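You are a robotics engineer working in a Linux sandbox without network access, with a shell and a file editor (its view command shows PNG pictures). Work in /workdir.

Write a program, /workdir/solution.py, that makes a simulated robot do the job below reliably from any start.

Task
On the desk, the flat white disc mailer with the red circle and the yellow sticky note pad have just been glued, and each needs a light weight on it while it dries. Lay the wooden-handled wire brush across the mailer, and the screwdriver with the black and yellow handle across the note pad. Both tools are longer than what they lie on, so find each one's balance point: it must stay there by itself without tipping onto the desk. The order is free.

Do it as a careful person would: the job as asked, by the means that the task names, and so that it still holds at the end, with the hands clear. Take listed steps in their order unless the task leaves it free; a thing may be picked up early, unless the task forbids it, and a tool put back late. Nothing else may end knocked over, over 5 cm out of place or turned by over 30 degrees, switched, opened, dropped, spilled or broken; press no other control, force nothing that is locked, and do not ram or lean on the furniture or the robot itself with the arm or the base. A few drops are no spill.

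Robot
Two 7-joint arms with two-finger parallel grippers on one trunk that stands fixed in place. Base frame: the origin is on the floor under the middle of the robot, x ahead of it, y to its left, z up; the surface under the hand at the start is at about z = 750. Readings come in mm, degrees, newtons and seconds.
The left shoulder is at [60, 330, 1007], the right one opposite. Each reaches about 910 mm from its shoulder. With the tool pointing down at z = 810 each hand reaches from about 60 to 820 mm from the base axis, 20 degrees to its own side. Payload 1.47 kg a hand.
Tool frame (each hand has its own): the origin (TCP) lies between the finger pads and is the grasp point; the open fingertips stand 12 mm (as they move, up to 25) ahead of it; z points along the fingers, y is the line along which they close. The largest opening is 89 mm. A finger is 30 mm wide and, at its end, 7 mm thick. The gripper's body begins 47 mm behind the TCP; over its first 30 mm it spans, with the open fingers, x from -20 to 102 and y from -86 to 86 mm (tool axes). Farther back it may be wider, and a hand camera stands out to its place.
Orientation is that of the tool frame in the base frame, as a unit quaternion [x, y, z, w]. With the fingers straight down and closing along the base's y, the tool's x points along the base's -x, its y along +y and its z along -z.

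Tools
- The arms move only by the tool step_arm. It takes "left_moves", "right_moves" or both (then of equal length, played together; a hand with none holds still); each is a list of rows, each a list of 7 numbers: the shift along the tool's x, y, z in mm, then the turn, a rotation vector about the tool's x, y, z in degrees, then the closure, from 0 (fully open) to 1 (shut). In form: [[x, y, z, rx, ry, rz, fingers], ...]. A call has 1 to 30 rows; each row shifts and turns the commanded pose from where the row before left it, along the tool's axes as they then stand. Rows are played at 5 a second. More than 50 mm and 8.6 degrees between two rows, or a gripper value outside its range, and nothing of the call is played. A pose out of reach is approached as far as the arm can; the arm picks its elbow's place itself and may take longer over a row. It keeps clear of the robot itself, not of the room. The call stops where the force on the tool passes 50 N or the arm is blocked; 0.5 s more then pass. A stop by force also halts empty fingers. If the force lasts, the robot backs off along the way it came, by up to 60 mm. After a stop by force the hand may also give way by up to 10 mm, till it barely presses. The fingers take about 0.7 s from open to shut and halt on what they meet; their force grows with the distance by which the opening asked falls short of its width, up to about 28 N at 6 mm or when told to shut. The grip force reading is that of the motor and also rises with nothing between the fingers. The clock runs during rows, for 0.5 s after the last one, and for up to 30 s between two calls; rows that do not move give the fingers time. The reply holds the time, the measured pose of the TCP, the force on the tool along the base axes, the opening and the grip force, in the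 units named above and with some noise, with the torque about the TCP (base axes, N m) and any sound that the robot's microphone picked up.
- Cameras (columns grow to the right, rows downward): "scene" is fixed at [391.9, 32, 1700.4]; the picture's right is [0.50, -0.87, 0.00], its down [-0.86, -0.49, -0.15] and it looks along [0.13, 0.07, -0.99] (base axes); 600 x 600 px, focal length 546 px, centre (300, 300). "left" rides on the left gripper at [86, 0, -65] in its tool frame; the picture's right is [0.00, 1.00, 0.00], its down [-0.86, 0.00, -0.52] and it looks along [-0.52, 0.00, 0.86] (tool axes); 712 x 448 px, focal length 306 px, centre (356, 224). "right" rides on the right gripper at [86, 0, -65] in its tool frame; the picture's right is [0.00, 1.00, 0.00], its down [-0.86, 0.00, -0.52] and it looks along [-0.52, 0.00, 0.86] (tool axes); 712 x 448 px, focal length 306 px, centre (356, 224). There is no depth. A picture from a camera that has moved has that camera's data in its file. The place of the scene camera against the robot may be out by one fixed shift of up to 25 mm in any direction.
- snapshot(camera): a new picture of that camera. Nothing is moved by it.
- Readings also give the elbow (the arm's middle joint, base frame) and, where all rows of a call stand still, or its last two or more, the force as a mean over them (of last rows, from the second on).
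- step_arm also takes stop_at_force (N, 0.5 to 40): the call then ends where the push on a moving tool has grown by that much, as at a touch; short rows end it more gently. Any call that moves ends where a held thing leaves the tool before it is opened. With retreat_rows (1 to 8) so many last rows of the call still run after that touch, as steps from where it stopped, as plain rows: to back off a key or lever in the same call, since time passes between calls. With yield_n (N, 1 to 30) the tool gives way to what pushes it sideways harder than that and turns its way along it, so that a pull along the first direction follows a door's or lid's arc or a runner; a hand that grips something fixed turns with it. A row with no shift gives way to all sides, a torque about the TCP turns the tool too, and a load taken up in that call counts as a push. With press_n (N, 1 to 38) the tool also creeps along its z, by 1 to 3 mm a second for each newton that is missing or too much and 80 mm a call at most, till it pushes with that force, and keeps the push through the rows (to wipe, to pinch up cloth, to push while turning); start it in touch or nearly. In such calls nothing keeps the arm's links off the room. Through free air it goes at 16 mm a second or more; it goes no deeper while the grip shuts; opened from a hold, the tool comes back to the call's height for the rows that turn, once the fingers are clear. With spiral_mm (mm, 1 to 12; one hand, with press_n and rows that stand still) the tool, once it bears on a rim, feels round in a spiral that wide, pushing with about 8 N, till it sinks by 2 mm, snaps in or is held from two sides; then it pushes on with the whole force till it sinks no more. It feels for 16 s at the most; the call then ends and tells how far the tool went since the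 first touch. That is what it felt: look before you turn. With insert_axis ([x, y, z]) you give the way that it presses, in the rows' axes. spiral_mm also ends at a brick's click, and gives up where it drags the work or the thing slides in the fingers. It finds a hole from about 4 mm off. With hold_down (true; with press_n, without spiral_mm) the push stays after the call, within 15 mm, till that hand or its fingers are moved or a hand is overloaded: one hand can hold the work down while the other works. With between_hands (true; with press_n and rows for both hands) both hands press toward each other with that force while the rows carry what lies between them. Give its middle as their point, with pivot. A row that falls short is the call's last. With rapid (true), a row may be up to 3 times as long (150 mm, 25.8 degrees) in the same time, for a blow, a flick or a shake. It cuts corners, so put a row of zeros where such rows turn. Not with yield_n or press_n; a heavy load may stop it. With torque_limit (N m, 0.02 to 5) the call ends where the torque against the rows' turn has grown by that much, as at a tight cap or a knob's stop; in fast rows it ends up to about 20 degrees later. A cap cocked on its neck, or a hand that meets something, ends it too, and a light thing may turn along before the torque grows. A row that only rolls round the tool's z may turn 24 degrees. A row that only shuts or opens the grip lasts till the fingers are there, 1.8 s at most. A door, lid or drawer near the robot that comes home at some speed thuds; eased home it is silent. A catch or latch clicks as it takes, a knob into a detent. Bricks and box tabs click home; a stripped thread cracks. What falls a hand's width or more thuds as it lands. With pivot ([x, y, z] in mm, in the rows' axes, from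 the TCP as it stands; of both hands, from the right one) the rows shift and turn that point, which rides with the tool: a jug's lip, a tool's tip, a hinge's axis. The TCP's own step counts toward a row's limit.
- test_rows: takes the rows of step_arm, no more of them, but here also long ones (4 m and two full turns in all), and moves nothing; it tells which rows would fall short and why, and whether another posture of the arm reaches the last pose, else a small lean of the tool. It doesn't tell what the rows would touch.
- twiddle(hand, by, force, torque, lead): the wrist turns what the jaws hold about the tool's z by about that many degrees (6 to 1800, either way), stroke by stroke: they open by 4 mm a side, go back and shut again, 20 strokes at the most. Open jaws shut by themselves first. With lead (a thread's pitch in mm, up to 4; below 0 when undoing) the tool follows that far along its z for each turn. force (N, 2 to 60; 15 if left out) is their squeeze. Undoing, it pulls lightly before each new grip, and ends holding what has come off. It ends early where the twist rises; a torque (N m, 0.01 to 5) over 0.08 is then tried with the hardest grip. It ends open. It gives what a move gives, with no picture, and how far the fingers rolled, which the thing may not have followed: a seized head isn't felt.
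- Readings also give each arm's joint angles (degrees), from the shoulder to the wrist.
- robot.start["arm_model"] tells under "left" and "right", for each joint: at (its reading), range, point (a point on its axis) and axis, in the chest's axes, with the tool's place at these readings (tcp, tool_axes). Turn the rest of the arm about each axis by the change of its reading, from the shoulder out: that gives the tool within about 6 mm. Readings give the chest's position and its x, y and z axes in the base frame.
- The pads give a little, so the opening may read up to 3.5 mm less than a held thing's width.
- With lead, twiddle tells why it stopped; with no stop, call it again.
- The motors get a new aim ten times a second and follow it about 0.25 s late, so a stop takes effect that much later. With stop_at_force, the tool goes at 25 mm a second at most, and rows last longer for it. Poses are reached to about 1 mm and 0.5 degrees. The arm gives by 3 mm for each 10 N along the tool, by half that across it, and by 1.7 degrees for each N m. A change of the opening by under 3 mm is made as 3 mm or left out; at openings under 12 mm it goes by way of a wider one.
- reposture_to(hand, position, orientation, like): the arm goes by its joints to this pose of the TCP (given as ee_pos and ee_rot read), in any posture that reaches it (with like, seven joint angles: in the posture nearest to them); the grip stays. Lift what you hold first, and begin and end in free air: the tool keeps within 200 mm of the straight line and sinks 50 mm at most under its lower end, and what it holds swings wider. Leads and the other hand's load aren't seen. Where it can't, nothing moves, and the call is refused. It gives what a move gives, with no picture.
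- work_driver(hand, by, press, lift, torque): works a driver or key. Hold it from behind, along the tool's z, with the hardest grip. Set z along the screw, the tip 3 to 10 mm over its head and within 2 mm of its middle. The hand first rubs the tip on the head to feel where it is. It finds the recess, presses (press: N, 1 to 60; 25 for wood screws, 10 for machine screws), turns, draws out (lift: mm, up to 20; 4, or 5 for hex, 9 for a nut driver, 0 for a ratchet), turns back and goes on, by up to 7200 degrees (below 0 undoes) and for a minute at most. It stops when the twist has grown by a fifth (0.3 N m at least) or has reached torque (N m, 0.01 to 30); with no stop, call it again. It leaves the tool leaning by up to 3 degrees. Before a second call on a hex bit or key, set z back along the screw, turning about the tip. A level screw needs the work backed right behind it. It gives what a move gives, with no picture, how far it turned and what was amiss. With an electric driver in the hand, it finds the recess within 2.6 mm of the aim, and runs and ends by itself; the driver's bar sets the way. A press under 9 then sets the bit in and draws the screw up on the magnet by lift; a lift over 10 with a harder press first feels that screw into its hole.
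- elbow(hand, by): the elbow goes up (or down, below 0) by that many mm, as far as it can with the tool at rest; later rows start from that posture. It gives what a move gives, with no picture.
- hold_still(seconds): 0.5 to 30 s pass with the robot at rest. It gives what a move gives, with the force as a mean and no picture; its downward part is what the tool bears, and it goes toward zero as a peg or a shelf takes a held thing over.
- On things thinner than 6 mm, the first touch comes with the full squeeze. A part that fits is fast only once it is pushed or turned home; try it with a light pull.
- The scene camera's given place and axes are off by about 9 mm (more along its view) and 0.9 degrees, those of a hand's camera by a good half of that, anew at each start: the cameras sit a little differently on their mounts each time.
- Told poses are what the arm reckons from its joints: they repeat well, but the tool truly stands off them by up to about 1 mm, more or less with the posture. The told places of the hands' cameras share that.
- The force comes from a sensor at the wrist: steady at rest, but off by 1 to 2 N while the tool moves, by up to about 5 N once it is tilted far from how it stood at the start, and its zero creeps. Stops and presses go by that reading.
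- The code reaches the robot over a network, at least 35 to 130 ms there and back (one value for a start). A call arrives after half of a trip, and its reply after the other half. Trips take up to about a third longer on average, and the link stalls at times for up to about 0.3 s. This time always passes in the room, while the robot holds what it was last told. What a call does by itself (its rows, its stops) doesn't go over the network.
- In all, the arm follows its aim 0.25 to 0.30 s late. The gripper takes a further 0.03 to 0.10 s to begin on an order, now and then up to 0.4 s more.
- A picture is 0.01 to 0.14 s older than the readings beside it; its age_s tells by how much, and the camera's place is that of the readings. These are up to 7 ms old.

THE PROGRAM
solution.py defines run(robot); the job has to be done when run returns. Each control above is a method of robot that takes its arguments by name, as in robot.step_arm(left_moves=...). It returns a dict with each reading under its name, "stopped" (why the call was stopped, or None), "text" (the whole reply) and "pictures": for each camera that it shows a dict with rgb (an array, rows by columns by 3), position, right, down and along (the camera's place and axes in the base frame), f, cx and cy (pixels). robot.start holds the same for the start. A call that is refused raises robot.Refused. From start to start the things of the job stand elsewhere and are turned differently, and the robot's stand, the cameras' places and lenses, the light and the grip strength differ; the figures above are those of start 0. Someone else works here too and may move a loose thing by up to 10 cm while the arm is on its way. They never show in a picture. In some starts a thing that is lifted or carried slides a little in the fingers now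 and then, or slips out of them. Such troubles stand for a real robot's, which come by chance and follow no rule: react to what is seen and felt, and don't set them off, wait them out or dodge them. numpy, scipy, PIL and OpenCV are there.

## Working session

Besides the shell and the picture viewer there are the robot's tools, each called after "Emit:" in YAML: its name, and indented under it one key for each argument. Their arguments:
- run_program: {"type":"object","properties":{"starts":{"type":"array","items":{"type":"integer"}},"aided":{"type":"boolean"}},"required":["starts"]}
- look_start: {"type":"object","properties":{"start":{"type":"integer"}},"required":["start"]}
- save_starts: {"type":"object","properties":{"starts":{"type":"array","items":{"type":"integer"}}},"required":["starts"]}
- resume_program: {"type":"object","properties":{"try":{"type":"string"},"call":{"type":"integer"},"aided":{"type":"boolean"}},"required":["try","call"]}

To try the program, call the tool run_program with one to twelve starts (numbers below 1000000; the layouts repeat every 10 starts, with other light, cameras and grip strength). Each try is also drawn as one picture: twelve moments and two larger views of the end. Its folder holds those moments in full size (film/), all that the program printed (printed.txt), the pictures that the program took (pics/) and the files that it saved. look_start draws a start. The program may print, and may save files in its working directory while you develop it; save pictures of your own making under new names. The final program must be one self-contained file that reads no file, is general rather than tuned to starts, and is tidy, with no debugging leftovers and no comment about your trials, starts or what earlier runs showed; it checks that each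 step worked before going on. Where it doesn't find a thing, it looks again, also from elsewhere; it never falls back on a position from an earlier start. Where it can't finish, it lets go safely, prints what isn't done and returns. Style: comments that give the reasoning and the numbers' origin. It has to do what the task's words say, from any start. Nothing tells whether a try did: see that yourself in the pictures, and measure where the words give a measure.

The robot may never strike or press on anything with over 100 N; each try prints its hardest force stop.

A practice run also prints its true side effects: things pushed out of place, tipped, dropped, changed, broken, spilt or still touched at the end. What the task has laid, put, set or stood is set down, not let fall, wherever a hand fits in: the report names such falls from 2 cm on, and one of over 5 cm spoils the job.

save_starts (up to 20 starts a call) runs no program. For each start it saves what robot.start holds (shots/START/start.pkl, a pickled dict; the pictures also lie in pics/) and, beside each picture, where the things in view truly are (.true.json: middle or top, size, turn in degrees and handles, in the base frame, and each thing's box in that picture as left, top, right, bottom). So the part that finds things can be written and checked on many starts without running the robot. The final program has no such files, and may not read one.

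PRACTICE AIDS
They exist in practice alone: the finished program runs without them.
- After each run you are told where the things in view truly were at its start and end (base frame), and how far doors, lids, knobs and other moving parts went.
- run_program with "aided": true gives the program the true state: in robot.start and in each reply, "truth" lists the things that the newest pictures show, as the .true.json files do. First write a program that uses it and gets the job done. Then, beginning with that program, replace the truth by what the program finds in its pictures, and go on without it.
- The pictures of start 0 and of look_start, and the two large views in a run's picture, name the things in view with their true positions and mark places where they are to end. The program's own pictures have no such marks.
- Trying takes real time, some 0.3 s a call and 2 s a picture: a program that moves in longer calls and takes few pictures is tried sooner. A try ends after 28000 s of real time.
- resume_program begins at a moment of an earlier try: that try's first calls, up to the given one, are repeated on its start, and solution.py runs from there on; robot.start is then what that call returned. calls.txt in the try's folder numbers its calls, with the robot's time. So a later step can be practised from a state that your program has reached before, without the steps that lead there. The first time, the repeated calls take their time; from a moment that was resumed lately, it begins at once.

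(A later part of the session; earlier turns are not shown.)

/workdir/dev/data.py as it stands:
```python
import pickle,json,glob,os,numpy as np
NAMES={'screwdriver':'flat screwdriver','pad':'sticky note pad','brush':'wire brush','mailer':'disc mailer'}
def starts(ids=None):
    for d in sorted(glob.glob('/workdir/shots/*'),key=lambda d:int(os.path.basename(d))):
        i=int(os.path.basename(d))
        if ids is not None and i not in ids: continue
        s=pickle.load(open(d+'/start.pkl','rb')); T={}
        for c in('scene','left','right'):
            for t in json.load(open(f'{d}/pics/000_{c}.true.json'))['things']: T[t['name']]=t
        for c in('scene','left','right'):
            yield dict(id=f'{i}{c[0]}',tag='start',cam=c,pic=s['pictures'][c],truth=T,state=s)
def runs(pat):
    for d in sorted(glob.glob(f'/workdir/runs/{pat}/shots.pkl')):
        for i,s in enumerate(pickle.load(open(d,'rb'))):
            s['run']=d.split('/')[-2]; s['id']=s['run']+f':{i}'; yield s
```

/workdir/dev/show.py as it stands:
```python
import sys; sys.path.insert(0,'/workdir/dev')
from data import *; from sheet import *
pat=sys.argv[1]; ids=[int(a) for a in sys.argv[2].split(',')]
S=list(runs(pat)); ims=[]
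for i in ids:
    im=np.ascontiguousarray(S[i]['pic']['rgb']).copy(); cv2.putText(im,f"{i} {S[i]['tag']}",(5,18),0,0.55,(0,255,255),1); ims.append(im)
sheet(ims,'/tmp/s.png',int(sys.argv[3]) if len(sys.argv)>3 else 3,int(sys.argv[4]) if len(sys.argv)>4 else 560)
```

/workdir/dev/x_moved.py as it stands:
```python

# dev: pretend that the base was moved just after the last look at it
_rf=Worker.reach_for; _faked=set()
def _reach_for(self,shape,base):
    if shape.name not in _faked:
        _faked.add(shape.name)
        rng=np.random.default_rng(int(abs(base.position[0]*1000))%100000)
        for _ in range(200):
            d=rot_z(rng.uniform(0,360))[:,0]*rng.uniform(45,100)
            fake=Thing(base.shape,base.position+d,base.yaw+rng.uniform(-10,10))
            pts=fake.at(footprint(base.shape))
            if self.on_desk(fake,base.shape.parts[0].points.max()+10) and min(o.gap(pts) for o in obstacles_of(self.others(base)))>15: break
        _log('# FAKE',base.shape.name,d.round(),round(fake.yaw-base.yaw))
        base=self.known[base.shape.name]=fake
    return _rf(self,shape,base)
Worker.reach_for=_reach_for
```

Emit:
run_program:
  starts: [1,3,5,7,8,9]
  aided: true

```text
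start 1: the program ran to its end; ended at 274 s after 165 calls; force stops 0; side effects: none; picture: runs/014_start1/film.png
truly, at the start (base frame, mm): flat screwdriver middle [389.0, 116.0, 765.0], turned 81.0 degrees; sticky note pad middle [400.0, -300.0, 753.0], turned 73.0 degrees; wire brush middle [506.0, 99.0, 770.0], turned -114.0 degrees; disc mailer middle [697.0, -8.0, 756.0], turned 11.0 degrees; audio mixer mic level knob middle [533.0, -180.0, 788.0], turned to 0.0 degrees (shut 0.0, open 270.0); audio mixer guest level knob middle [533.0, -218.0, 788.0], turned to 0.0 degrees (shut 0.0, open 270.0); audio mixer deck level knob middle [533.0, -256.0, 788.0], turned to 0.0 degrees (shut 0.0, open 270.0); audio mixer mic pan knob middle [558.0, -180.0, 791.0], turned to 135.0 degrees (shut 0.0, open 270.0); audio mixer guest pan knob middle [558.0, -218.0, 791.0], turned to 135.0 degrees (shut 0.0, open 270.0); audio mixer deck pan knob middle [558.0, -256.0, 791.0], turned to 135.0 degrees (shut 0.0, open 270.0); audio mixer mic bass knob middle [583.0, -180.0, 794.0], turned to 135.0 degrees (shut 0.0, open 270.0); audio mixer guest bass knob middle [583.0, -218.0, 794.0], turned to 135.0 degrees (shut 0.0, open 270.0); audio mixer computer level knob middle [533.0, -294.0, 788.0], turned to 135.0 degrees (shut 0.0, open 270.0); audio mixer deck bass knob middle [583.0, -256.0, 794.0], turned to 135.0 degrees (shut 0.0, open 270.0); audio mixer computer pan knob middle [558.0, -294.0, 791.0], turned to 135.0 degrees (shut 0.0, open 270.0); audio mixer mic treble knob middle [609.0, -180.0, 797.0], turned to 135.0 degrees (shut 0.0, open 270.0)
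truly, at the end (base frame, mm): flat screwdriver middle [392.0, -278.0, 771.0], turned 67.0 degrees; sticky note pad middle [400.0, -300.0, 753.0], turned 72.0 degrees; wire brush middle [730.0, 10.0, 782.0], turned -150.0 degrees; disc mailer middle [697.0, -8.0, 756.0], turned 11.0 degrees; audio mixer main fader middle [559.0, -372.0, 792.0], slid to 30.0 (shut 0.0, open 60.0); audio mixer computer level knob middle [533.0, -294.0, 788.0], turned to 135.0 degrees (shut 0.0, open 270.0); audio mixer computer pan knob middle [558.0, -294.0, 791.0], turned to 135.0 degrees (shut 0.0, open 270.0); audio mixer deck level knob middle [533.0, -256.0, 788.0], turned to 0.0 degrees (shut 0.0, open 270.0); audio mixer computer bass knob middle [583.0, -294.0, 794.0], turned to 135.0 degrees (shut 0.0, open 270.0); audio mixer deck pan knob middle [558.0, -256.0, 791.0], turned to 135.0 degrees (shut 0.0, open 270.0); audio mixer guest level knob middle [533.0, -218.0, 788.0], turned to 0.0 degrees (shut 0.0, open 270.0)
truly, parts that move: audio mixer mic level knob turns from 0 (shut) to 270 (open) degrees: 0 at the start, 0 to 0 on the way, 0 at the end; audio mixer guest level knob turns from 0 (shut) to 270 (open) degrees: 0 at the start, 0 to 0 on the way, 0 at the end; audio mixer deck level knob turns from 0 (shut) to 270 (open) degrees: 0 at the start, 0 to 0 on the way, 0 at the end; audio mixer mic pan knob turns from 0 (shut) to 270 (open) degrees: 135 at the start, 135 to 135 on the way, 135 at the end; audio mixer guest pan knob turns from 0 (shut) to 270 (open) degrees: 135 at the start, 135 to 135 on the way, 135 at the end; audio mixer deck pan knob turns from 0 (shut) to 270 (open) degrees: 135 at the start, 135 to 135 on the way, 135 at the end; audio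 mixer mic bass knob turns from 0 (shut) to 270 (open) degrees: 135 at the start, 135 to 135 on the way, 135 at the end; audio mixer guest bass knob turns from 0 (shut) to 270 (open) degrees: 135 at the start, 135 to 135 on the way, 135 at the end
Setback: the screwdriver is not seen to lie well.
Setback: the wire brush is not seen to lie well.
Done: the screwdriver across the note pad.
Done: the wire brush across the disc mailer.

start 3: the program ran to its end; ended at 294 s after 194 calls; force stops 0; side effects: none; picture: runs/014_start3/film.png
truly, at the start (base frame, mm): flat screwdriver middle [387.0, 106.0, 765.0], turned 91.0 degrees; sticky note pad middle [351.0, -159.0, 753.0], turned -34.0 degrees; wire brush middle [629.0, 202.0, 770.0], turned 11.0 degrees; disc mailer middle [521.0, 54.0, 756.0], turned -174.0 degrees; remote control power key middle [614.0, 423.0, 976.0], slid to -0.0 (shut 0.0, open 3.0); remote control input key middle [651.0, 416.0, 976.0], slid to -0.0 (shut 0.0, open 3.0); remote control middle [685.0, 410.0, 963.0], turned 80.0 degrees; remote control louder key middle [685.0, 410.0, 976.0], slid to -0.0 (shut 0.0, open 3.0); audio mixer mic level knob middle [483.0, -130.0, 788.0], turned to 0.0 degrees (shut 0.0, open 270.0); audio mixer mic pan knob middle [508.0, -130.0, 791.0], turned to 135.0 degrees (shut 0.0, open 270.0); audio mixer guest level knob middle [483.0, -168.0, 788.0], turned to 0.0 degrees (shut 0.0, open 270.0); audio mixer guest pan knob middle [508.0, -168.0, 791.0], turned to 135.0 degrees (shut 0.0, open 270.0); audio mixer mic bass knob middle [533.0, -130.0, 794.0], turned to 135.0 degrees (shut 0.0, open 270.0); audio mixer guest bass knob middle [533.0, -168.0, 794.0], turned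 to 135.0 degrees (shut 0.0, open 270.0); audio mixer deck level knob middle [483.0, -206.0, 788.0], turned to 0.0 degrees (shut 0.0, open 270.0); audio mixer mic treble knob middle [559.0, -130.0, 797.0], turned to 135.0 degrees (shut 0.0, open 270.0)
truly, at the end (base frame, mm): flat screwdriver middle [372.0, -162.0, 771.0], turned -50.0 degrees; sticky note pad middle [351.0, -159.0, 753.0], turned -34.0 degrees; wire brush middle [484.0, 47.0, 782.0], turned 10.0 degrees; disc mailer middle [521.0, 54.0, 756.0], turned -174.0 degrees; remote control power key middle [614.0, 423.0, 976.0], slid to -0.0 (shut 0.0, open 3.0); remote control input key middle [651.0, 416.0, 976.0], slid to -0.0 (shut 0.0, open 3.0); audio mixer main fader middle [509.0, -322.0, 792.0], slid to 30.0 (shut 0.0, open 60.0); audio mixer computer level knob middle [483.0, -244.0, 788.0], turned to 135.0 degrees (shut 0.0, open 270.0); remote control louder key middle [685.0, 410.0, 976.0], slid to -0.0 (shut 0.0, open 3.0); audio mixer computer pan knob middle [508.0, -244.0, 791.0], turned to 135.0 degrees (shut 0.0, open 270.0); remote control middle [685.0, 410.0, 963.0], turned 80.0 degrees; audio mixer phones knob middle [579.0, -322.0, 799.0], turned to 0.0 degrees (shut 0.0, open 270.0); audio mixer deck level knob middle [483.0, -206.0, 788.0], turned to 0.0 degrees (shut 0.0, open 270.0); audio mixer computer bass knob middle [533.0, -244.0, 794.0], turned to 135.0 degrees (shut 0.0, open 270.0); audio mixer deck pan knob middle [508.0, -206.0, 791.0], turned to 135.0 degrees (shut 0.0, open 270.0); audio mixer phantom key middle [582.0, -287.0, 796.0], slid to -0.0 (shut 0.0, open 3.0)
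truly, parts that move: remote control power key slides from 0 (shut) to 3 (open) mm: -0 at the start, -0 to -0 on the way, -0 at the end; remote control input key slides from 0 (shut) to 3 (open) mm: -0 at the start, -0 to -0 on the way, -0 at the end; remote control louder key slides from 0 (shut) to 3 (open) mm: -0 at the start, -0 to -0 on the way, -0 at the end; audio mixer mic level knob turns from 0 (shut) to 270 (open) degrees: 0 at the start, 0 to 0 on the way, 0 at the end; audio mixer mic pan knob turns from 0 (shut) to 270 (open) degrees: 135 at the start, 135 to 135 on the way, 135 at the end; audio mixer guest level knob turns from 0 (shut) to 270 (open) degrees: 0 at the start, 0 to 0 on the way, 0 at the end; audio mixer guest pan knob turns from 0 (shut) to 270 (open) degrees: 135 at the start, 135 to 135 on the way, 135 at the end; audio mixer mic bass knob turns from 0 (shut) to 270 (open) degrees: 135 at the start, 135 to 135 on the way, 135 at the end
Setback: the screwdriver is not seen to lie well.
Setback: the wire brush is not seen to lie well.
Done: the screwdriver across the note pad.
Done: the wire brush across the disc mailer.

start 5: the program ran to its end; ended at 210 s after 129 calls; force stops 0; side effects: none; picture: runs/014_start5/film.png
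truly, at the start (base frame, mm): flat screwdriver middle [339.0, 66.0, 765.0], turned -70.0 degrees; sticky note pad middle [428.0, -96.0, 753.0], turned 98.0 degrees; wire brush middle [624.0, 147.0, 770.0], turned -6.0 degrees; disc mailer middle [597.0, -41.0, 756.0], turned 97.0 degrees; audio mixer mic level knob middle [483.0, -180.0, 788.0], turned to 0.0 degrees (shut 0.0, open 270.0); audio mixer mic pan knob middle [508.0, -180.0, 791.0], turned to 135.0 degrees (shut 0.0, open 270.0); audio mixer mic bass knob middle [533.0, -180.0, 794.0], turned to 135.0 degrees (shut 0.0, open 270.0); audio mixer guest level knob middle [483.0, -218.0, 788.0], turned to 0.0 degrees (shut 0.0, open 270.0); audio mixer guest pan knob middle [508.0, -218.0, 791.0], turned to 135.0 degrees (shut 0.0, open 270.0); audio mixer mic treble knob middle [559.0, -180.0, 797.0], turned to 135.0 degrees (shut 0.0, open 270.0); audio mixer guest bass knob middle [533.0, -218.0, 794.0], turned to 135.0 degrees (shut 0.0, open 270.0); audio mixer mic gain knob middle [584.0, -180.0, 800.0], turned to 0.0 degrees (shut 0.0, open 270.0); audio mixer guest treble knob middle [559.0, -218.0, 797.0], turned to 135.0 degrees (shut 0.0, open 270.0); audio mixer deck level knob middle [483.0, -256.0, 788.0], turned to 0.0 degrees (shut 0.0, open 270.0); audio mixer deck pan knob middle [508.0, -256.0, 791.0], turned to 135.0 degrees (shut 0.0, open 270.0); mixer mic plug middle [634.0, -180.0, 832.0], turned -90.0 degrees
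truly, at the end (base frame, mm): flat screwdriver middle [420.0, -117.0, 771.0], turned -78.0 degrees; sticky note pad middle [429.0, -97.0, 753.0], turned 98.0 degrees; wire brush middle [593.0, 3.0, 782.0], turned -10.0 degrees; disc mailer middle [597.0, -41.0, 756.0], turned 97.0 degrees; audio mixer main fader middle [509.0, -372.0, 792.0], slid to 30.0 (shut 0.0, open 60.0); audio mixer computer level knob middle [483.0, -294.0, 788.0], turned to 135.0 degrees (shut 0.0, open 270.0); audio mixer computer pan knob middle [508.0, -294.0, 791.0], turned to 135.0 degrees (shut 0.0, open 270.0); audio mixer deck level knob middle [483.0, -256.0, 788.0], turned to 0.0 degrees (shut 0.0, open 270.0); audio mixer computer bass knob middle [533.0, -294.0, 794.0], turned to 135.0 degrees (shut 0.0, open 270.0); audio mixer deck pan knob middle [508.0, -256.0, 791.0], turned to 135.0 degrees (shut 0.0, open 270.0); audio mixer phones knob middle [579.0, -372.0, 799.0], turned to 0.0 degrees (shut 0.0, open 270.0); audio mixer guest level knob middle [483.0, -218.0, 788.0], turned to 0.0 degrees (shut 0.0, open 270.0); audio mixer computer treble knob middle [559.0, -294.0, 797.0], turned to 135.0 degrees (shut 0.0, open 270.0); audio mixer deck bass knob middle [533.0, -256.0, 794.0], turned to 135.0 degrees (shut 0.0, open 270.0); audio mixer phantom key middle [582.0, -337.0, 796.0], slid to -0.0 (shut 0.0, open 3.0); audio mixer guest pan knob middle [508.0, -218.0, 791.0], turned to 135.0 degrees (shut 0.0, open 270.0)
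truly, parts that move: audio mixer mic level knob turns from 0 (shut) to 270 (open) degrees: 0 at the start, 0 to 0 on the way, 0 at the end; audio mixer mic pan knob turns from 0 (shut) to 270 (open) degrees: 135 at the start, 135 to 135 on the way, 135 at the end; audio mixer mic bass knob turns from 0 (shut) to 270 (open) degrees: 135 at the start, 135 to 135 on the way, 135 at the end; audio mixer guest level knob turns from 0 (shut) to 270 (open) degrees: 0 at the start, 0 to 0 on the way, 0 at the end; audio mixer guest pan knob turns from 0 (shut) to 270 (open) degrees: 135 at the start, 135 to 135 on the way, 135 at the end; audio mixer mic treble knob turns from 0 (shut) to 270 (open) degrees: 135 at the start, 135 to 135 on the way, 135 at the end; audio mixer guest bass knob turns from 0 (shut) to 270 (open) degrees: 135 at the start, 135 to 135 on the way, 135 at the end; audio mixer mic gain knob turns from 0 (shut) to 270 (open) degrees: 0 at the start, 0 to 0 on the way, 0 at the end
Setback: the screwdriver is not seen to lie well.
Done: the screwdriver across the note pad.
Done: the wire brush across the disc mailer.

start 7: the program ran to its end; ended at 290 s after 176 calls; force stops 0; side effects: none; picture: runs/014_start7/film.png
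truly, at the start (base frame, mm): flat screwdriver middle [470.0, 30.0, 765.0], turned 90.0 degrees; sticky note pad middle [461.0, -188.0, 753.0], turned 143.0 degrees; wire brush middle [706.0, 94.0, 770.0], turned -9.0 degrees; disc mailer middle [622.0, -32.0, 756.0], turned 180.0 degrees; audio mixer guest level knob middle [583.0, -218.0, 788.0], turned to 0.0 degrees (shut 0.0, open 270.0); audio mixer deck level knob middle [583.0, -256.0, 788.0], turned to 0.0 degrees (shut 0.0, open 270.0); audio mixer mic level knob middle [583.0, -180.0, 788.0], turned to 0.0 degrees (shut 0.0, open 270.0); audio mixer computer level knob middle [583.0, -294.0, 788.0], turned to 135.0 degrees (shut 0.0, open 270.0); audio mixer guest pan knob middle [608.0, -218.0, 791.0], turned to 135.0 degrees (shut 0.0, open 270.0); audio mixer deck pan knob middle [608.0, -256.0, 791.0], turned to 135.0 degrees (shut 0.0, open 270.0); audio mixer mic pan knob middle [608.0, -180.0, 791.0], turned to 135.0 degrees (shut 0.0, open 270.0); audio mixer computer pan knob middle [608.0, -294.0, 791.0], turned to 135.0 degrees (shut 0.0, open 270.0); audio mixer guest bass knob middle [633.0, -218.0, 794.0], turned to 135.0 degrees (shut 0.0, open 270.0); audio mixer deck bass knob middle [633.0, -256.0, 794.0], turned to 135.0 degrees (shut 0.0, open 270.0); audio mixer mic bass knob middle [633.0, -180.0, 794.0], turned to 135.0 degrees (shut 0.0, open 270.0); audio mixer computer bass knob middle [633.0, -294.0, 794.0], turned to 135.0 degrees (shut 0.0, open 270.0)
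truly, at the end (base frame, mm): flat screwdriver middle [438.0, -185.0, 771.0], turned 131.0 degrees; sticky note pad middle [461.0, -188.0, 753.0], turned 143.0 degrees; wire brush middle [597.0, -26.0, 782.0], turned -10.0 degrees; disc mailer middle [622.0, -32.0, 756.0], turned 180.0 degrees; audio mixer computer level knob middle [583.0, -294.0, 788.0], turned to 135.0 degrees (shut 0.0, open 270.0)
truly, parts that move: audio mixer guest level knob turns from 0 (shut) to 270 (open) degrees: 0 at the start, 0 to 0 on the way, 0 at the end; audio mixer deck level knob turns from 0 (shut) to 270 (open) degrees: 0 at the start, 0 to 0 on the way, 0 at the end; audio mixer mic level knob turns from 0 (shut) to 270 (open) degrees: 0 at the start, 0 to 0 on the way, 0 at the end; audio mixer computer level knob turns from 0 (shut) to 270 (open) degrees: 135 at the start, 135 to 135 on the way, 135 at the end; audio mixer guest pan knob turns from 0 (shut) to 270 (open) degrees: 135 at the start, 135 to 135 on the way, 135 at the end; audio mixer deck pan knob turns from 0 (shut) to 270 (open) degrees: 135 at the start, 135 to 135 on the way, 135 at the end; audio mixer mic pan knob turns from 0 (shut) to 270 (open) degrees: 135 at the start, 135 to 135 on the way, 135 at the end; audio mixer computer pan knob turns from 0 (shut) to 270 (open) degrees: 135 at the start, 135 to 135 on the way, 135 at the end
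Setback: the screwdriver is not seen to lie well.
Setback: the wire brush is not seen to lie well.
Done: the screwdriver across the note pad.
Done: the wire brush across the disc mailer.

start 8: the program ran to its end; ended at 284 s after 171 calls; force stops 0; side effects: none; picture: runs/014_start8/film.png
truly, at the start (base frame, mm): flat screwdriver middle [405.0, -58.0, 765.0], turned -82.0 degrees; sticky note pad middle [387.0, -350.0, 753.0], turned 23.0 degrees; wire brush middle [616.0, 156.0, 770.0], turned 0.0 degrees; disc mailer middle [588.0, -15.0, 756.0], turned -158.0 degrees; audio mixer deck level knob middle [533.0, -256.0, 788.0], turned to 0.0 degrees (shut 0.0, open 270.0); audio mixer guest level knob middle [533.0, -218.0, 788.0], turned to 0.0 degrees (shut 0.0, open 270.0); audio mixer computer level knob middle [533.0, -294.0, 788.0], turned to 135.0 degrees (shut 0.0, open 270.0); audio mixer mic level knob middle [533.0, -180.0, 788.0], turned to 0.0 degrees (shut 0.0, open 270.0); audio mixer deck pan knob middle [558.0, -256.0, 791.0], turned to 135.0 degrees (shut 0.0, open 270.0); audio mixer guest pan knob middle [558.0, -218.0, 791.0], turned to 135.0 degrees (shut 0.0, open 270.0); audio mixer computer pan knob middle [558.0, -294.0, 791.0], turned to 135.0 degrees (shut 0.0, open 270.0); remote control power key middle [664.0, 373.0, 976.0], slid to -0.0 (shut 0.0, open 3.0); audio mixer mic pan knob middle [558.0, -180.0, 791.0], turned to 135.0 degrees (shut 0.0, open 270.0); audio mixer deck bass knob middle [583.0, -256.0, 794.0], turned to 135.0 degrees (shut 0.0, open 270.0); audio mixer guest bass knob middle [583.0, -218.0, 794.0], turned to 135.0 degrees (shut 0.0, open 270.0); audio mixer computer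 bass knob middle [583.0, -294.0, 794.0], turned to 135.0 degrees (shut 0.0, open 270.0)
truly, at the end (base frame, mm): flat screwdriver middle [367.0, -347.0, 771.0], turned -141.0 degrees; sticky note pad middle [387.0, -350.0, 753.0], turned 23.0 degrees; wire brush middle [552.0, -17.0, 782.0], turned 0.0 degrees; disc mailer middle [588.0, -15.0, 756.0], turned -158.0 degrees; audio mixer main fader middle [559.0, -372.0, 792.0], slid to 30.0 (shut 0.0, open 60.0); audio mixer computer level knob middle [533.0, -294.0, 788.0], turned to 135.0 degrees (shut 0.0, open 270.0); audio mixer computer pan knob middle [558.0, -294.0, 791.0], turned to 135.0 degrees (shut 0.0, open 270.0); audio mixer deck level knob middle [533.0, -256.0, 788.0], turned to 0.0 degrees (shut 0.0, open 270.0); audio mixer computer bass knob middle [583.0, -294.0, 794.0], turned to 135.0 degrees (shut 0.0, open 270.0); audio mixer deck pan knob middle [558.0, -256.0, 791.0], turned to 135.0 degrees (shut 0.0, open 270.0); audio mixer guest level knob middle [533.0, -218.0, 788.0], turned to 0.0 degrees (shut 0.0, open 270.0)
truly, parts that move: audio mixer deck level knob turns from 0 (shut) to 270 (open) degrees: 0 at the start, 0 to 0 on the way, 0 at the end; audio mixer guest level knob turns from 0 (shut) to 270 (open) degrees: 0 at the start, 0 to 0 on the way, 0 at the end; audio mixer computer level knob turns from 0 (shut) to 270 (open) degrees: 135 at the start, 135 to 135 on the way, 135 at the end; audio mixer mic level knob turns from 0 (shut) to 270 (open) degrees: 0 at the start, 0 to 0 on the way, 0 at the end; audio mixer deck pan knob turns from 0 (shut) to 270 (open) degrees: 135 at the start, 135 to 135 on the way, 135 at the end; audio mixer guest pan knob turns from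 0 (shut) to 270 (open) degrees: 135 at the start, 135 to 135 on the way, 135 at the end; audio mixer computer pan knob turns from 0 (shut) to 270 (open) degrees: 135 at the start, 135 to 135 on the way, 135 at the end; remote control power key slides from 0 (shut) to 3 (open) mm: -0 at the start, -0 to -0 on the way, -0 at the end
Setback: the screwdriver is not seen to lie well.
Setback: the wire brush is not seen to lie well.
Done: the screwdriver across the note pad.
Done: the wire brush across the disc mailer.

start 9: the program ran to its end; ended at 552 s after 244 calls; force stops 0; side effects: none; picture: runs/014_start9/film.png
truly, at the start (base frame, mm): flat screwdriver middle [420.0, 30.0, 765.0], turned 90.0 degrees; sticky note pad middle [437.0, -184.0, 753.0], turned -26.0 degrees; wire brush middle [729.0, 125.0, 770.0], turned -179.0 degrees; disc mailer middle [643.0, -13.0, 756.0], turned 149.0 degrees; audio mixer guest level knob middle [533.0, -218.0, 788.0], turned to 0.0 degrees (shut 0.0, open 270.0); audio mixer mic level knob middle [533.0, -180.0, 788.0], turned to 0.0 degrees (shut 0.0, open 270.0); audio mixer deck level knob middle [533.0, -256.0, 788.0], turned to 0.0 degrees (shut 0.0, open 270.0); audio mixer guest pan knob middle [558.0, -218.0, 791.0], turned to 135.0 degrees (shut 0.0, open 270.0); audio mixer computer level knob middle [533.0, -294.0, 788.0], turned to 135.0 degrees (shut 0.0, open 270.0); audio mixer mic pan knob middle [558.0, -180.0, 791.0], turned to 135.0 degrees (shut 0.0, open 270.0); audio mixer deck pan knob middle [558.0, -256.0, 791.0], turned to 135.0 degrees (shut 0.0, open 270.0); audio mixer computer pan knob middle [558.0, -294.0, 791.0], turned to 135.0 degrees (shut 0.0, open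 270.0); audio mixer guest bass knob middle [583.0, -218.0, 794.0], turned to 135.0 degrees (shut 0.0, open 270.0); remote control power key middle [664.0, 373.0, 976.0], slid to -0.0 (shut 0.0, open 3.0); audio mixer mic bass knob middle [583.0, -180.0, 794.0], turned to 135.0 degrees (shut 0.0, open 270.0); audio mixer deck bass knob middle [583.0, -256.0, 794.0], turned to 135.0 degrees (shut 0.0, open 270.0)
truly, at the end (base frame, mm): flat screwdriver middle [420.0, 30.0, 765.0], turned 90.0 degrees; sticky note pad middle [437.0, -184.0, 753.0], turned -26.0 degrees; wire brush middle [680.0, -12.0, 782.0], turned -180.0 degrees; disc mailer middle [643.0, -13.0, 756.0], turned 149.0 degrees; audio mixer main fader middle [559.0, -372.0, 792.0], slid to 30.0 (shut 0.0, open 60.0); audio mixer computer level knob middle [533.0, -294.0, 788.0], turned to 135.0 degrees (shut 0.0, open 270.0); audio mixer computer pan knob middle [558.0, -294.0, 791.0], turned to 135.0 degrees (shut 0.0, open 270.0); audio mixer deck level knob middle [533.0, -256.0, 788.0], turned to 0.0 degrees (shut 0.0, open 270.0); audio mixer computer bass knob middle [583.0, -294.0, 794.0], turned to 135.0 degrees (shut 0.0, open 270.0); audio mixer deck pan knob middle [558.0, -256.0, 791.0], turned to 135.0 degrees (shut 0.0, open 270.0)
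truly, parts that move: audio mixer guest level knob turns from 0 (shut) to 270 (open) degrees: 0 at the start, 0 to 0 on the way, 0 at the end; audio mixer mic level knob turns from 0 (shut) to 270 (open) degrees: 0 at the start, 0 to 0 on the way, 0 at the end; audio mixer deck level knob turns from 0 (shut) to 270 (open) degrees: 0 at the start, 0 to 0 on the way, 0 at the end; audio mixer guest pan knob turns from 0 (shut) to 270 (open) degrees: 135 at the start, 135 to 135 on the way, 135 at the end; audio mixer computer level knob turns from 0 (shut) to 270 (open) degrees: 135 at the start, 135 to 135 on the way, 135 at the end; audio mixer mic pan knob turns from 0 (shut) to 270 (open) degrees: 135 at the start, 135 to 135 on the way, 135 at the end; audio mixer deck pan knob turns from 0 (shut) to 270 (open) degrees: 135 at the start, 135 to 135 on the way, 135 at the end; audio mixer computer pan knob turns from 0 (shut) to 270 (open) degrees: 135 at the start, 135 to 135 on the way, 135 at the end
Setback: the note pad is no longer where it was.
Setback: the note pad is no longer where it was.
Setback: the note pad is no longer where it was.
Setback: the wire brush is not seen to lie well.
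Setback: the note pad is no longer where it was.
Setback: the note pad is no longer where it was.
Setback: the note pad is no longer where it was.
Setback: the note pad is no longer where it was.
Setback: the note pad is no longer where it was.
Setback: the note pad is no longer where it was.
Setback: the note pad is no longer where it was.
Setback: the note pad is no longer where it was.
Setback: the note pad is no longer where it was.
Setback: the note pad is no longer where it was.
Setback: the note pad is no longer where it was.
Setback: the note pad is no longer where it was.
Setback: the note pad is no longer where it was.
Not done: the screwdriver across the note pad.
Done: the wire brush across the disc mailer.
```

```bash
cd /workdir
sed -n 14,36p runs/014_start9/log.txt | cut -c1-160; python dev/show.py 014_start9 5,6 2 712
```

```text
    16.7 r survey/scene/park [470.1, -99.0, 1029.8] F [-0.3, -0.2, -0.3] w 88.8 [25, -2, 4, 108, 0, 73, 0] 
    19.3 r survey/scene/park/reposture [279.2, -450.3, 1079.8] F [-0.3, -0.2, 0.2] w 88.8 [-28, -45, -1, 135, 0, 90, -88] 
  snap 4 scene survey/scene
# find screwdriver [413.1  36.2 750. ] 89.5 s=0.39 ERR [6.2 6.9] -0.5 tilt 0 (1.5s)
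# find wire brush [723.7 137.7 750. ] -178.5 s=0.62 ERR [  5.1 -12.8] 0.5 tilt 0 (1.1s)
# find disc mailer [642.2  -4.4 750. ] 149.5 s=0.69 ERR [ 5.1 -7. ] 0.5 tilt 0 (2.2s)
# find note pad [ 431.6 -180.7  750. ] 63.4 s=0.62 ERR [-6.3  0.6] 89.4 tilt 0 (0.7s)
# choose ('left', -42, 33, 180, 0, 29) -> [ 429. -159.  756.] 58 slant 5 (0.4s)
    28.5 l inspect/look_down/move/reposture [470.3, 99.5, 1030.0] F [-0.4, -0.2, -0.2] w 88.8 [25, -2, 4, 108, 0, 73, 0] 
    31.4 l inspect/look_down/move [431.2, -180.8, 970.4] F [-0.4, -0.4, 0.3] w 88.8 [43, 18, 12, 101, -5, 42, 4] 
  snap 5 left inspect/look_down/look
# find note pad [ 438.6 -183.9  750. ] 63.4 s=0.34 ERR [1.4 0.8] 89.4 tilt 0 (0.8s)
    34.3 l find_curl/move [459.5, -211.2, 834.7] F [-0.4, -0.1, -0.1] w 88.8 [47, 49, 10, 67, -8, 64, 4] 
  snap 6 left find_curl/look
# find note pad [ 437.9 -184.2  750. ] 63.6 s=0.22 ERR [0.9 0.2] 89.6 tilt 0 (0.8s)
    39.1 l find_curl/move [471.3, -174.6, 835.5] F [-0.4, -0.2, -0.1] w 88.8 [53, 43, -3, 76, 2, 60, 66] 
  snap 7 left find_curl/look
# find note pad None (0.7s)
    42.3 l survey/scene/park/rise [471.4, -174.5, 969.3] F [-0.4, -0.1, -0.2] w 88.8 [52, 39, -3, 62, 2, 79, 67] 
    45.1 l survey/scene/park [469.7, 99.1, 1030.3] F [-0.3, 0.0, -0.2] w 88.8 [35, -2, -5, 108, 0, 74, 1] 
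    47.7 l survey/scene/park/reposture [279.6, 450.0, 1080.1] F [-0.2, 0.0, 0.0] w 88.8 [-28, -45, 0, 135, 0, 90, -88] 
  snap 8 scene survey/scene
# find screwdriver [413.1  36.2 750. ] 89.5 s=0.39 ERR [6.2 6.9] -0.5 tilt 0 (1.1s)
```

View /tmp/s.png

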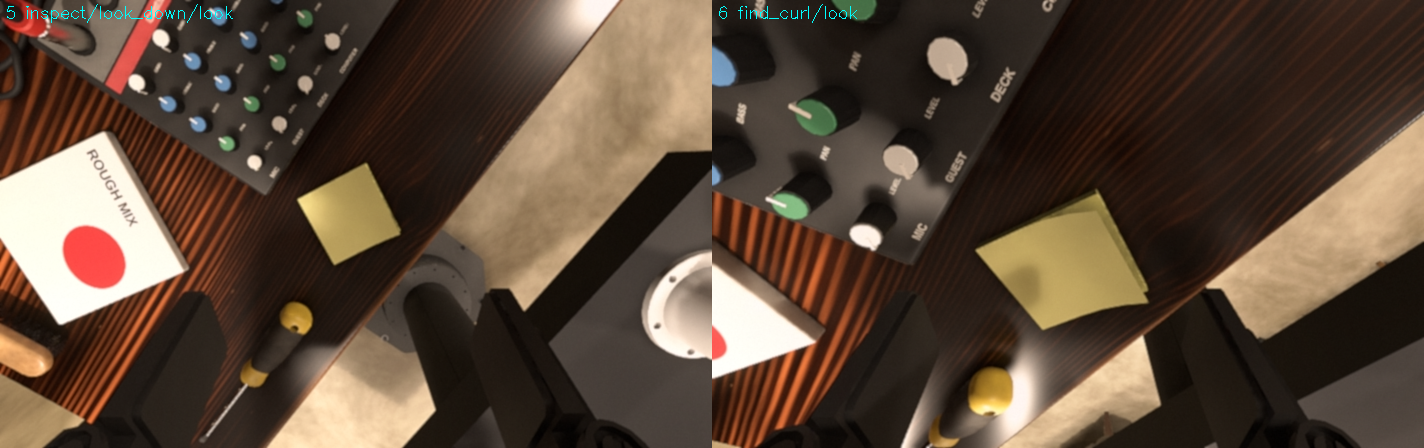

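Emit:
save_starts:
  starts: [500,501,502,503,504,505,506,507,508,509,510,511,512,513,514,515,516,517,518,519]

```text
shots/500: start.pkl, pics/000_scene.true.json, pics/000_right.true.json, pics/000_left.true.json
shots/501: start.pkl, pics/000_scene.true.json, pics/000_right.true.json, pics/000_left.true.json
shots/502: start.pkl, pics/000_scene.true.json, pics/000_right.true.json, pics/000_left.true.json
shots/503: start.pkl, pics/000_scene.true.json, pics/000_right.true.json, pics/000_left.true.json
shots/504: start.pkl, pics/000_scene.true.json, pics/000_right.true.json, pics/000_left.true.json
shots/505: start.pkl, pics/000_scene.true.json, pics/000_right.true.json, pics/000_left.true.json
shots/506: start.pkl, pics/000_scene.true.json, pics/000_right.true.json, pics/000_left.true.json
shots/507: start.pkl, pics/000_scene.true.json, pics/000_right.true.json, pics/000_left.true.json
shots/508: start.pkl, pics/000_scene.true.json, pics/000_right.true.json, pics/000_left.true.json
shots/509: start.pkl, pics/000_scene.true.json, pics/000_right.true.json, pics/000_left.true.json
shots/510: start.pkl, pics/000_scene.true.json, pics/000_right.true.json, pics/000_left.true.json
shots/511: start.pkl, pics/000_scene.true.json, pics/000_right.true.json, pics/000_left.true.json
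shots/512: start.pkl, pics/000_scene.true.json, pics/000_right.true.json, pics/000_left.true.json
shots/513: start.pkl, pics/000_scene.true.json, pics/000_right.true.json, pics/000_left.true.json
shots/514: start.pkl, pics/000_scene.true.json, pics/000_right.true.json, pics/000_left.true.json
shots/515: start.pkl, pics/000_scene.true.json, pics/000_right.true.json, pics/000_left.true.json
shots/516: start.pkl, pics/000_scene.true.json, pics/000_right.true.json, pics/000_left.true.json
shots/517: start.pkl, pics/000_scene.true.json, pics/000_right.true.json, pics/000_left.true.json
shots/518: start.pkl, pics/000_scene.true.json, pics/000_right.true.json, pics/000_left.true.json
shots/519: start.pkl, pics/000_scene.true.json, pics/000_right.true.json, pics/000_left.true.json
```

```bash
cd /workdir; cat dev/views.py; cat dev/t_find.py; nproc; free -g; du -sh runs shots; df -h . | tail -1
```

```text
import sys,re; sys.path.insert(0,'/workdir/dev')
from main import *; from data import *; from sheet import *
SH={'screwdriver':SCREWDRIVER,'pad':PAD,'brush':BRUSH,'mailer':MAILER}
def mounts(run):
    return {h:np.array(v.split(),float) for h,v in re.findall(r'measure_mount (\w+) \[(.*?)\]',open(f'/workdir/runs/{run}/log.txt').read())}
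def view_of(s):
    h=s['cam']
    if h=='scene': return View(s['pic'])
    R=Rotation.from_quat(s['state'][h+'_ee_rot']).as_matrix(); m=mounts(s['run']).get(h,np.zeros(3)) if 'run' in s else np.zeros(3)
    v=View(s['pic'],R@m); v.hide(finger_parts(np.array(s['state'][h+'_ee_pos']),R,s['state'][h+'_grip_width'])); return v
H={'screwdriver':15.4,'pad':3,'brush':20,'mailer':6}
def true(s,k):
    u=s['truth'][NAMES[k]]; return Thing(SH[k],np.array(u['centre'],float)-H[k]*UP,u['yaw'])
def overlay(s,v,t,mm,out=420,at=None,txt=''):
    X=t.at(t.shape.middle if at is None else at)+10*UP; c=v.project(X); r=mm*v.scale(X); k=out/(2*r)
    M=np.array([[k,0,out/2-k*c[0]],[0,k,out/2-k*c[1]]]); im=cv2.warpAffine(s['pic']['rgb'],M,(out,out),flags=cv2.INTER_CUBIC)
    for p in v.project(outline(v,t.parts())[0]): cv2.circle(im,tuple(np.int32(np.round(M@[*p,1]))),1,(0,255,255),-1)
    cv2.putText(im,s['id'][4:]+' '+txt,(4,14),0,0.45,(0,255,0),1); return im
KNOB=[(583,-130),(533,-180),(583,-180),(483,-130),(583,-130),(483,-180),(533,-230),(583,-180),(533,-180),(533,-180)]
def mixer_of(s):
    n=int(s['run'].split('start')[1]) if 'run' in s else int(s['id'][:-1]); return Thing(MIXER,np.array([*KNOB[n%10],DESK])+(122,-97,0),0)
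import sys; sys.path.insert(0,'/workdir/dev')
import main; from views import *
from multiprocessing import Pool
cv2.setNumThreads(1); main.FOUND=0.0
k=sys.argv[1]; S=[s for p in sys.argv[2].split(',') for s in (runs(p) if p!='st' else (x for x in starts() if x['cam']=='scene'))][::int(sys.argv[3]) if len(sys.argv)>3 else 1]
def one(i):
    s=S[i]; v=view_of(s); t=true(s,k); sc=s['cam']=='scene'
    if 'bring' in s['tag'] and k in('screwdriver','brush'): return None
    if not sc:
        for o in ('screwdriver','brush'):
            if k in('pad','mailer') and true(s,o).position[2]>753: v.hide(true(s,o).parts())
    p=v.project(outline(v,t.parts())[0]); vis=sample(v.clear,p[None]).mean()
    f=find(v,t.shape,Thing(t.shape,t.position+(25,-20,0),t.yaw+10) if not sc else None) if vis>0.15 else None
    ok=f is not None and np.linalg.norm(f.position-t.position)<(55 if sc else 12) and (k in('pad','mailer') or abs(wrap(f.yaw-t.yaw))<6)
    v.hide([q for q in (f if ok else t).parts() if q.colour]); v.likenesses={}; g=find(v,t.shape)
    return s['id'],s['tag'].split('/')[0],round(float(vis),2),ok,round(f.score,2) if f else 0,round(g.score,2) if g else 0,None if not g else g.at(g.shape.middle)[:2].round().tolist()
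with Pool(2) as P: R=[r for r in P.map(one,range(len(S))) if r]
V=[r for r in R if r[2]>0.8]
print(k,'visible',len(V),'wrong',[r[:5] for r in V if not r[3]]); print(' true pct',np.percentile([r[4] for r in V if r[3]],[0,5,25,50]).round(2),[(r[0],r[1],r[4]) for r in sorted(V,key=lambda r:r[4])[:6]])
print(' partial',[(r[0][4:],r[2],r[3],r[4]) for r in R if 0.15<r[2]<=0.8 and r[1] in('bring','verify')][:25])
print(' false pct',np.percentile([r[5] for r in R],[50,90,99]).round(2),[(r[0],r[5],r[6]) for r in sorted(R,key=lambda r:-r[5])[:6]])
2
               total        used        free      shared  buff/cache   available
Mem:               3           0           3           0           0           3
Swap:              0           0           0
3.5G	runs
171M	shots
/dev/vda        252G  5.1G   77G   7% /
```

Emit:
save_starts:
  starts: [520,521,522,523,524,525,526,527,528,529,530,531,532,533,534,535,536,537,538,539]

```text
shots/520: start.pkl, pics/000_scene.true.json, pics/000_right.true.json, pics/000_left.true.json
shots/521: start.pkl, pics/000_scene.true.json, pics/000_right.true.json, pics/000_left.true.json
shots/522: start.pkl, pics/000_scene.true.json, pics/000_right.true.json, pics/000_left.true.json
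shots/523: start.pkl, pics/000_scene.true.json, pics/000_right.true.json, pics/000_left.true.json
shots/524: start.pkl, pics/000_scene.true.json, pics/000_right.true.json, pics/000_left.true.json
shots/525: start.pkl, pics/000_scene.true.json, pics/000_right.true.json, pics/000_left.true.json
shots/526: start.pkl, pics/000_scene.true.json, pics/000_right.true.json, pics/000_left.true.json
shots/527: start.pkl, pics/000_scene.true.json, pics/000_right.true.json, pics/000_left.true.json
shots/528: start.pkl, pics/000_scene.true.json, pics/000_right.true.json, pics/000_left.true.json
shots/529: start.pkl, pics/000_scene.true.json, pics/000_right.true.json, pics/000_left.true.json
shots/530: start.pkl, pics/000_scene.true.json, pics/000_right.true.json, pics/000_left.true.json
shots/531: start.pkl, pics/000_scene.true.json, pics/000_right.true.json, pics/000_left.true.json
shots/532: start.pkl, pics/000_scene.true.json, pics/000_right.true.json, pics/000_left.true.json
shots/533: start.pkl, pics/000_scene.true.json, pics/000_right.true.json, pics/000_left.true.json
shots/534: start.pkl, pics/000_scene.true.json, pics/000_right.true.json, pics/000_left.true.json
shots/535: start.pkl, pics/000_scene.true.json, pics/000_right.true.json, pics/000_left.true.json
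shots/536: start.pkl, pics/000_scene.true.json, pics/000_right.true.json, pics/000_left.true.json
shots/537: start.pkl, pics/000_scene.true.json, pics/000_right.true.json, pics/000_left.true.json
shots/538: start.pkl, pics/000_scene.true.json, pics/000_right.true.json, pics/000_left.true.json
shots/539: start.pkl, pics/000_scene.true.json, pics/000_right.true.json, pics/000_left.true.json
```

Emit:
save_starts:
  starts: [540,541,542,543,544,545,546,547,548,549,550,551,552,553,554,555,556,557,558,559]

```text
shots/540: start.pkl, pics/000_scene.true.json, pics/000_right.true.json, pics/000_left.true.json
shots/541: start.pkl, pics/000_scene.true.json, pics/000_right.true.json, pics/000_left.true.json
shots/542: start.pkl, pics/000_scene.true.json, pics/000_right.true.json, pics/000_left.true.json
shots/543: start.pkl, pics/000_scene.true.json, pics/000_right.true.json, pics/000_left.true.json
shots/544: start.pkl, pics/000_scene.true.json, pics/000_right.true.json, pics/000_left.true.json
shots/545: start.pkl, pics/000_scene.true.json, pics/000_right.true.json, pics/000_left.true.json
shots/546: start.pkl, pics/000_scene.true.json, pics/000_right.true.json, pics/000_left.true.json
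shots/547: start.pkl, pics/000_scene.true.json, pics/000_right.true.json, pics/000_left.true.json
shots/548: start.pkl, pics/000_scene.true.json, pics/000_right.true.json, pics/000_left.true.json
shots/549: start.pkl, pics/000_scene.true.json, pics/000_right.true.json, pics/000_left.true.json
shots/550: start.pkl, pics/000_scene.true.json, pics/000_right.true.json, pics/000_left.true.json
shots/551: start.pkl, pics/000_scene.true.json, pics/000_right.true.json, pics/000_left.true.json
shots/552: start.pkl, pics/000_scene.true.json, pics/000_right.true.json, pics/000_left.true.json
shots/553: start.pkl, pics/000_scene.true.json, pics/000_right.true.json, pics/000_left.true.json
shots/554: start.pkl, pics/000_scene.true.json, pics/000_right.true.json, pics/000_left.true.json
shots/555: start.pkl, pics/000_scene.true.json, pics/000_right.true.json, pics/000_left.true.json
shots/556: start.pkl, pics/000_scene.true.json, pics/000_right.true.json, pics/000_left.true.json
shots/557: start.pkl, pics/000_scene.true.json, pics/000_right.true.json, pics/000_left.true.json
shots/558: start.pkl, pics/000_scene.true.json, pics/000_right.true.json, pics/000_left.true.json
shots/559: start.pkl, pics/000_scene.true.json, pics/000_right.true.json, pics/000_left.true.json
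```

Emit:
save_starts:
  starts: [560,561,562,563,564,565,566,567,568,569,570,571,572,573,574,575,576,577,578,579]

```text
shots/560: start.pkl, pics/000_scene.true.json, pics/000_right.true.json, pics/000_left.true.json
shots/561: start.pkl, pics/000_scene.true.json, pics/000_right.true.json, pics/000_left.true.json
shots/562: start.pkl, pics/000_scene.true.json, pics/000_right.true.json, pics/000_left.true.json
shots/563: start.pkl, pics/000_scene.true.json, pics/000_right.true.json, pics/000_left.true.json
shots/564: start.pkl, pics/000_scene.true.json, pics/000_right.true.json, pics/000_left.true.json
shots/565: start.pkl, pics/000_scene.true.json, pics/000_right.true.json, pics/000_left.true.json
shots/566: start.pkl, pics/000_scene.true.json, pics/000_right.true.json, pics/000_left.true.json
shots/567: start.pkl, pics/000_scene.true.json, pics/000_right.true.json, pics/000_left.true.json
shots/568: start.pkl, pics/000_scene.true.json, pics/000_right.true.json, pics/000_left.true.json
shots/569: start.pkl, pics/000_scene.true.json, pics/000_right.true.json, pics/000_left.true.json
shots/570: start.pkl, pics/000_scene.true.json, pics/000_right.true.json, pics/000_left.true.json
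shots/571: start.pkl, pics/000_scene.true.json, pics/000_right.true.json, pics/000_left.true.json
shots/572: start.pkl, pics/000_scene.true.json, pics/000_right.true.json, pics/000_left.true.json
shots/573: start.pkl, pics/000_scene.true.json, pics/000_right.true.json, pics/000_left.true.json
shots/574: start.pkl, pics/000_scene.true.json, pics/000_right.true.json, pics/000_left.true.json
shots/575: start.pkl, pics/000_scene.true.json, pics/000_right.true.json, pics/000_left.true.json
shots/576: start.pkl, pics/000_scene.true.json, pics/000_right.true.json, pics/000_left.true.json
shots/577: start.pkl, pics/000_scene.true.json, pics/000_right.true.json, pics/000_left.true.json
shots/578: start.pkl, pics/000_scene.true.json, pics/000_right.true.json, pics/000_left.true.json
shots/579: start.pkl, pics/000_scene.true.json, pics/000_right.true.json, pics/000_left.true.json
```

Emit:
save_starts:
  starts: [580,581,582,583,584,585,586,587,588,589,590,591,592,593,594,595,596,597,598,599]

```text
shots/580: start.pkl, pics/000_scene.true.json, pics/000_right.true.json, pics/000_left.true.json
shots/581: start.pkl, pics/000_scene.true.json, pics/000_right.true.json, pics/000_left.true.json
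shots/582: start.pkl, pics/000_scene.true.json, pics/000_right.true.json, pics/000_left.true.json
shots/583: start.pkl, pics/000_scene.true.json, pics/000_right.true.json, pics/000_left.true.json
shots/584: start.pkl, pics/000_scene.true.json, pics/000_right.true.json, pics/000_left.true.json
shots/585: start.pkl, pics/000_scene.true.json, pics/000_right.true.json, pics/000_left.true.json
shots/586: start.pkl, pics/000_scene.true.json, pics/000_right.true.json, pics/000_left.true.json
shots/587: start.pkl, pics/000_scene.true.json, pics/000_right.true.json, pics/000_left.true.json
shots/588: start.pkl, pics/000_scene.true.json, pics/000_right.true.json, pics/000_left.true.json
shots/589: start.pkl, pics/000_scene.true.json, pics/000_right.true.json, pics/000_left.true.json
shots/590: start.pkl, pics/000_scene.true.json, pics/000_right.true.json, pics/000_left.true.json
shots/591: start.pkl, pics/000_scene.true.json, pics/000_right.true.json, pics/000_left.true.json
shots/592: start.pkl, pics/000_scene.true.json, pics/000_right.true.json, pics/000_left.true.json
shots/593: start.pkl, pics/000_scene.true.json, pics/000_right.true.json, pics/000_left.true.json
shots/594: start.pkl, pics/000_scene.true.json, pics/000_right.true.json, pics/000_left.true.json
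shots/595: start.pkl, pics/000_scene.true.json, pics/000_right.true.json, pics/000_left.true.json
shots/596: start.pkl, pics/000_scene.true.json, pics/000_right.true.json, pics/000_left.true.json
shots/597: start.pkl, pics/000_scene.true.json, pics/000_right.true.json, pics/000_left.true.json
shots/598: start.pkl, pics/000_scene.true.json, pics/000_right.true.json, pics/000_left.true.json
shots/599: start.pkl, pics/000_scene.true.json, pics/000_right.true.json, pics/000_left.true.json
```

Emit:
save_starts:
  starts: [600,601,602,603,604,605,606,607,608,609,610,611,612,613,614,615,616,617,618,619]

```text
shots/600: start.pkl, pics/000_scene.true.json, pics/000_right.true.json, pics/000_left.true.json
shots/601: start.pkl, pics/000_scene.true.json, pics/000_right.true.json, pics/000_left.true.json
shots/602: start.pkl, pics/000_scene.true.json, pics/000_right.true.json, pics/000_left.true.json
shots/603: start.pkl, pics/000_scene.true.json, pics/000_right.true.json, pics/000_left.true.json
shots/604: start.pkl, pics/000_scene.true.json, pics/000_right.true.json, pics/000_left.true.json
shots/605: start.pkl, pics/000_scene.true.json, pics/000_right.true.json, pics/000_left.true.json
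shots/606: start.pkl, pics/000_scene.true.json, pics/000_right.true.json, pics/000_left.true.json
shots/607: start.pkl, pics/000_scene.true.json, pics/000_right.true.json, pics/000_left.true.json
shots/608: start.pkl, pics/000_scene.true.json, pics/000_right.true.json, pics/000_left.true.json
shots/609: start.pkl, pics/000_scene.true.json, pics/000_right.true.json, pics/000_left.true.json
shots/610: start.pkl, pics/000_scene.true.json, pics/000_right.true.json, pics/000_left.true.json
shots/611: start.pkl, pics/000_scene.true.json, pics/000_right.true.json, pics/000_left.true.json
shots/612: start.pkl, pics/000_scene.true.json, pics/000_right.true.json, pics/000_left.true.json
shots/613: start.pkl, pics/000_scene.true.json, pics/000_right.true.json, pics/000_left.true.json
shots/614: start.pkl, pics/000_scene.true.json, pics/000_right.true.json, pics/000_left.true.json
shots/615: start.pkl, pics/000_scene.true.json, pics/000_right.true.json, pics/000_left.true.json
shots/616: start.pkl, pics/000_scene.true.json, pics/000_right.true.json, pics/000_left.true.json
shots/617: start.pkl, pics/000_scene.true.json, pics/000_right.true.json, pics/000_left.true.json
shots/618: start.pkl, pics/000_scene.true.json, pics/000_right.true.json, pics/000_left.true.json
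shots/619: start.pkl, pics/000_scene.true.json, pics/000_right.true.json, pics/000_left.true.json
```

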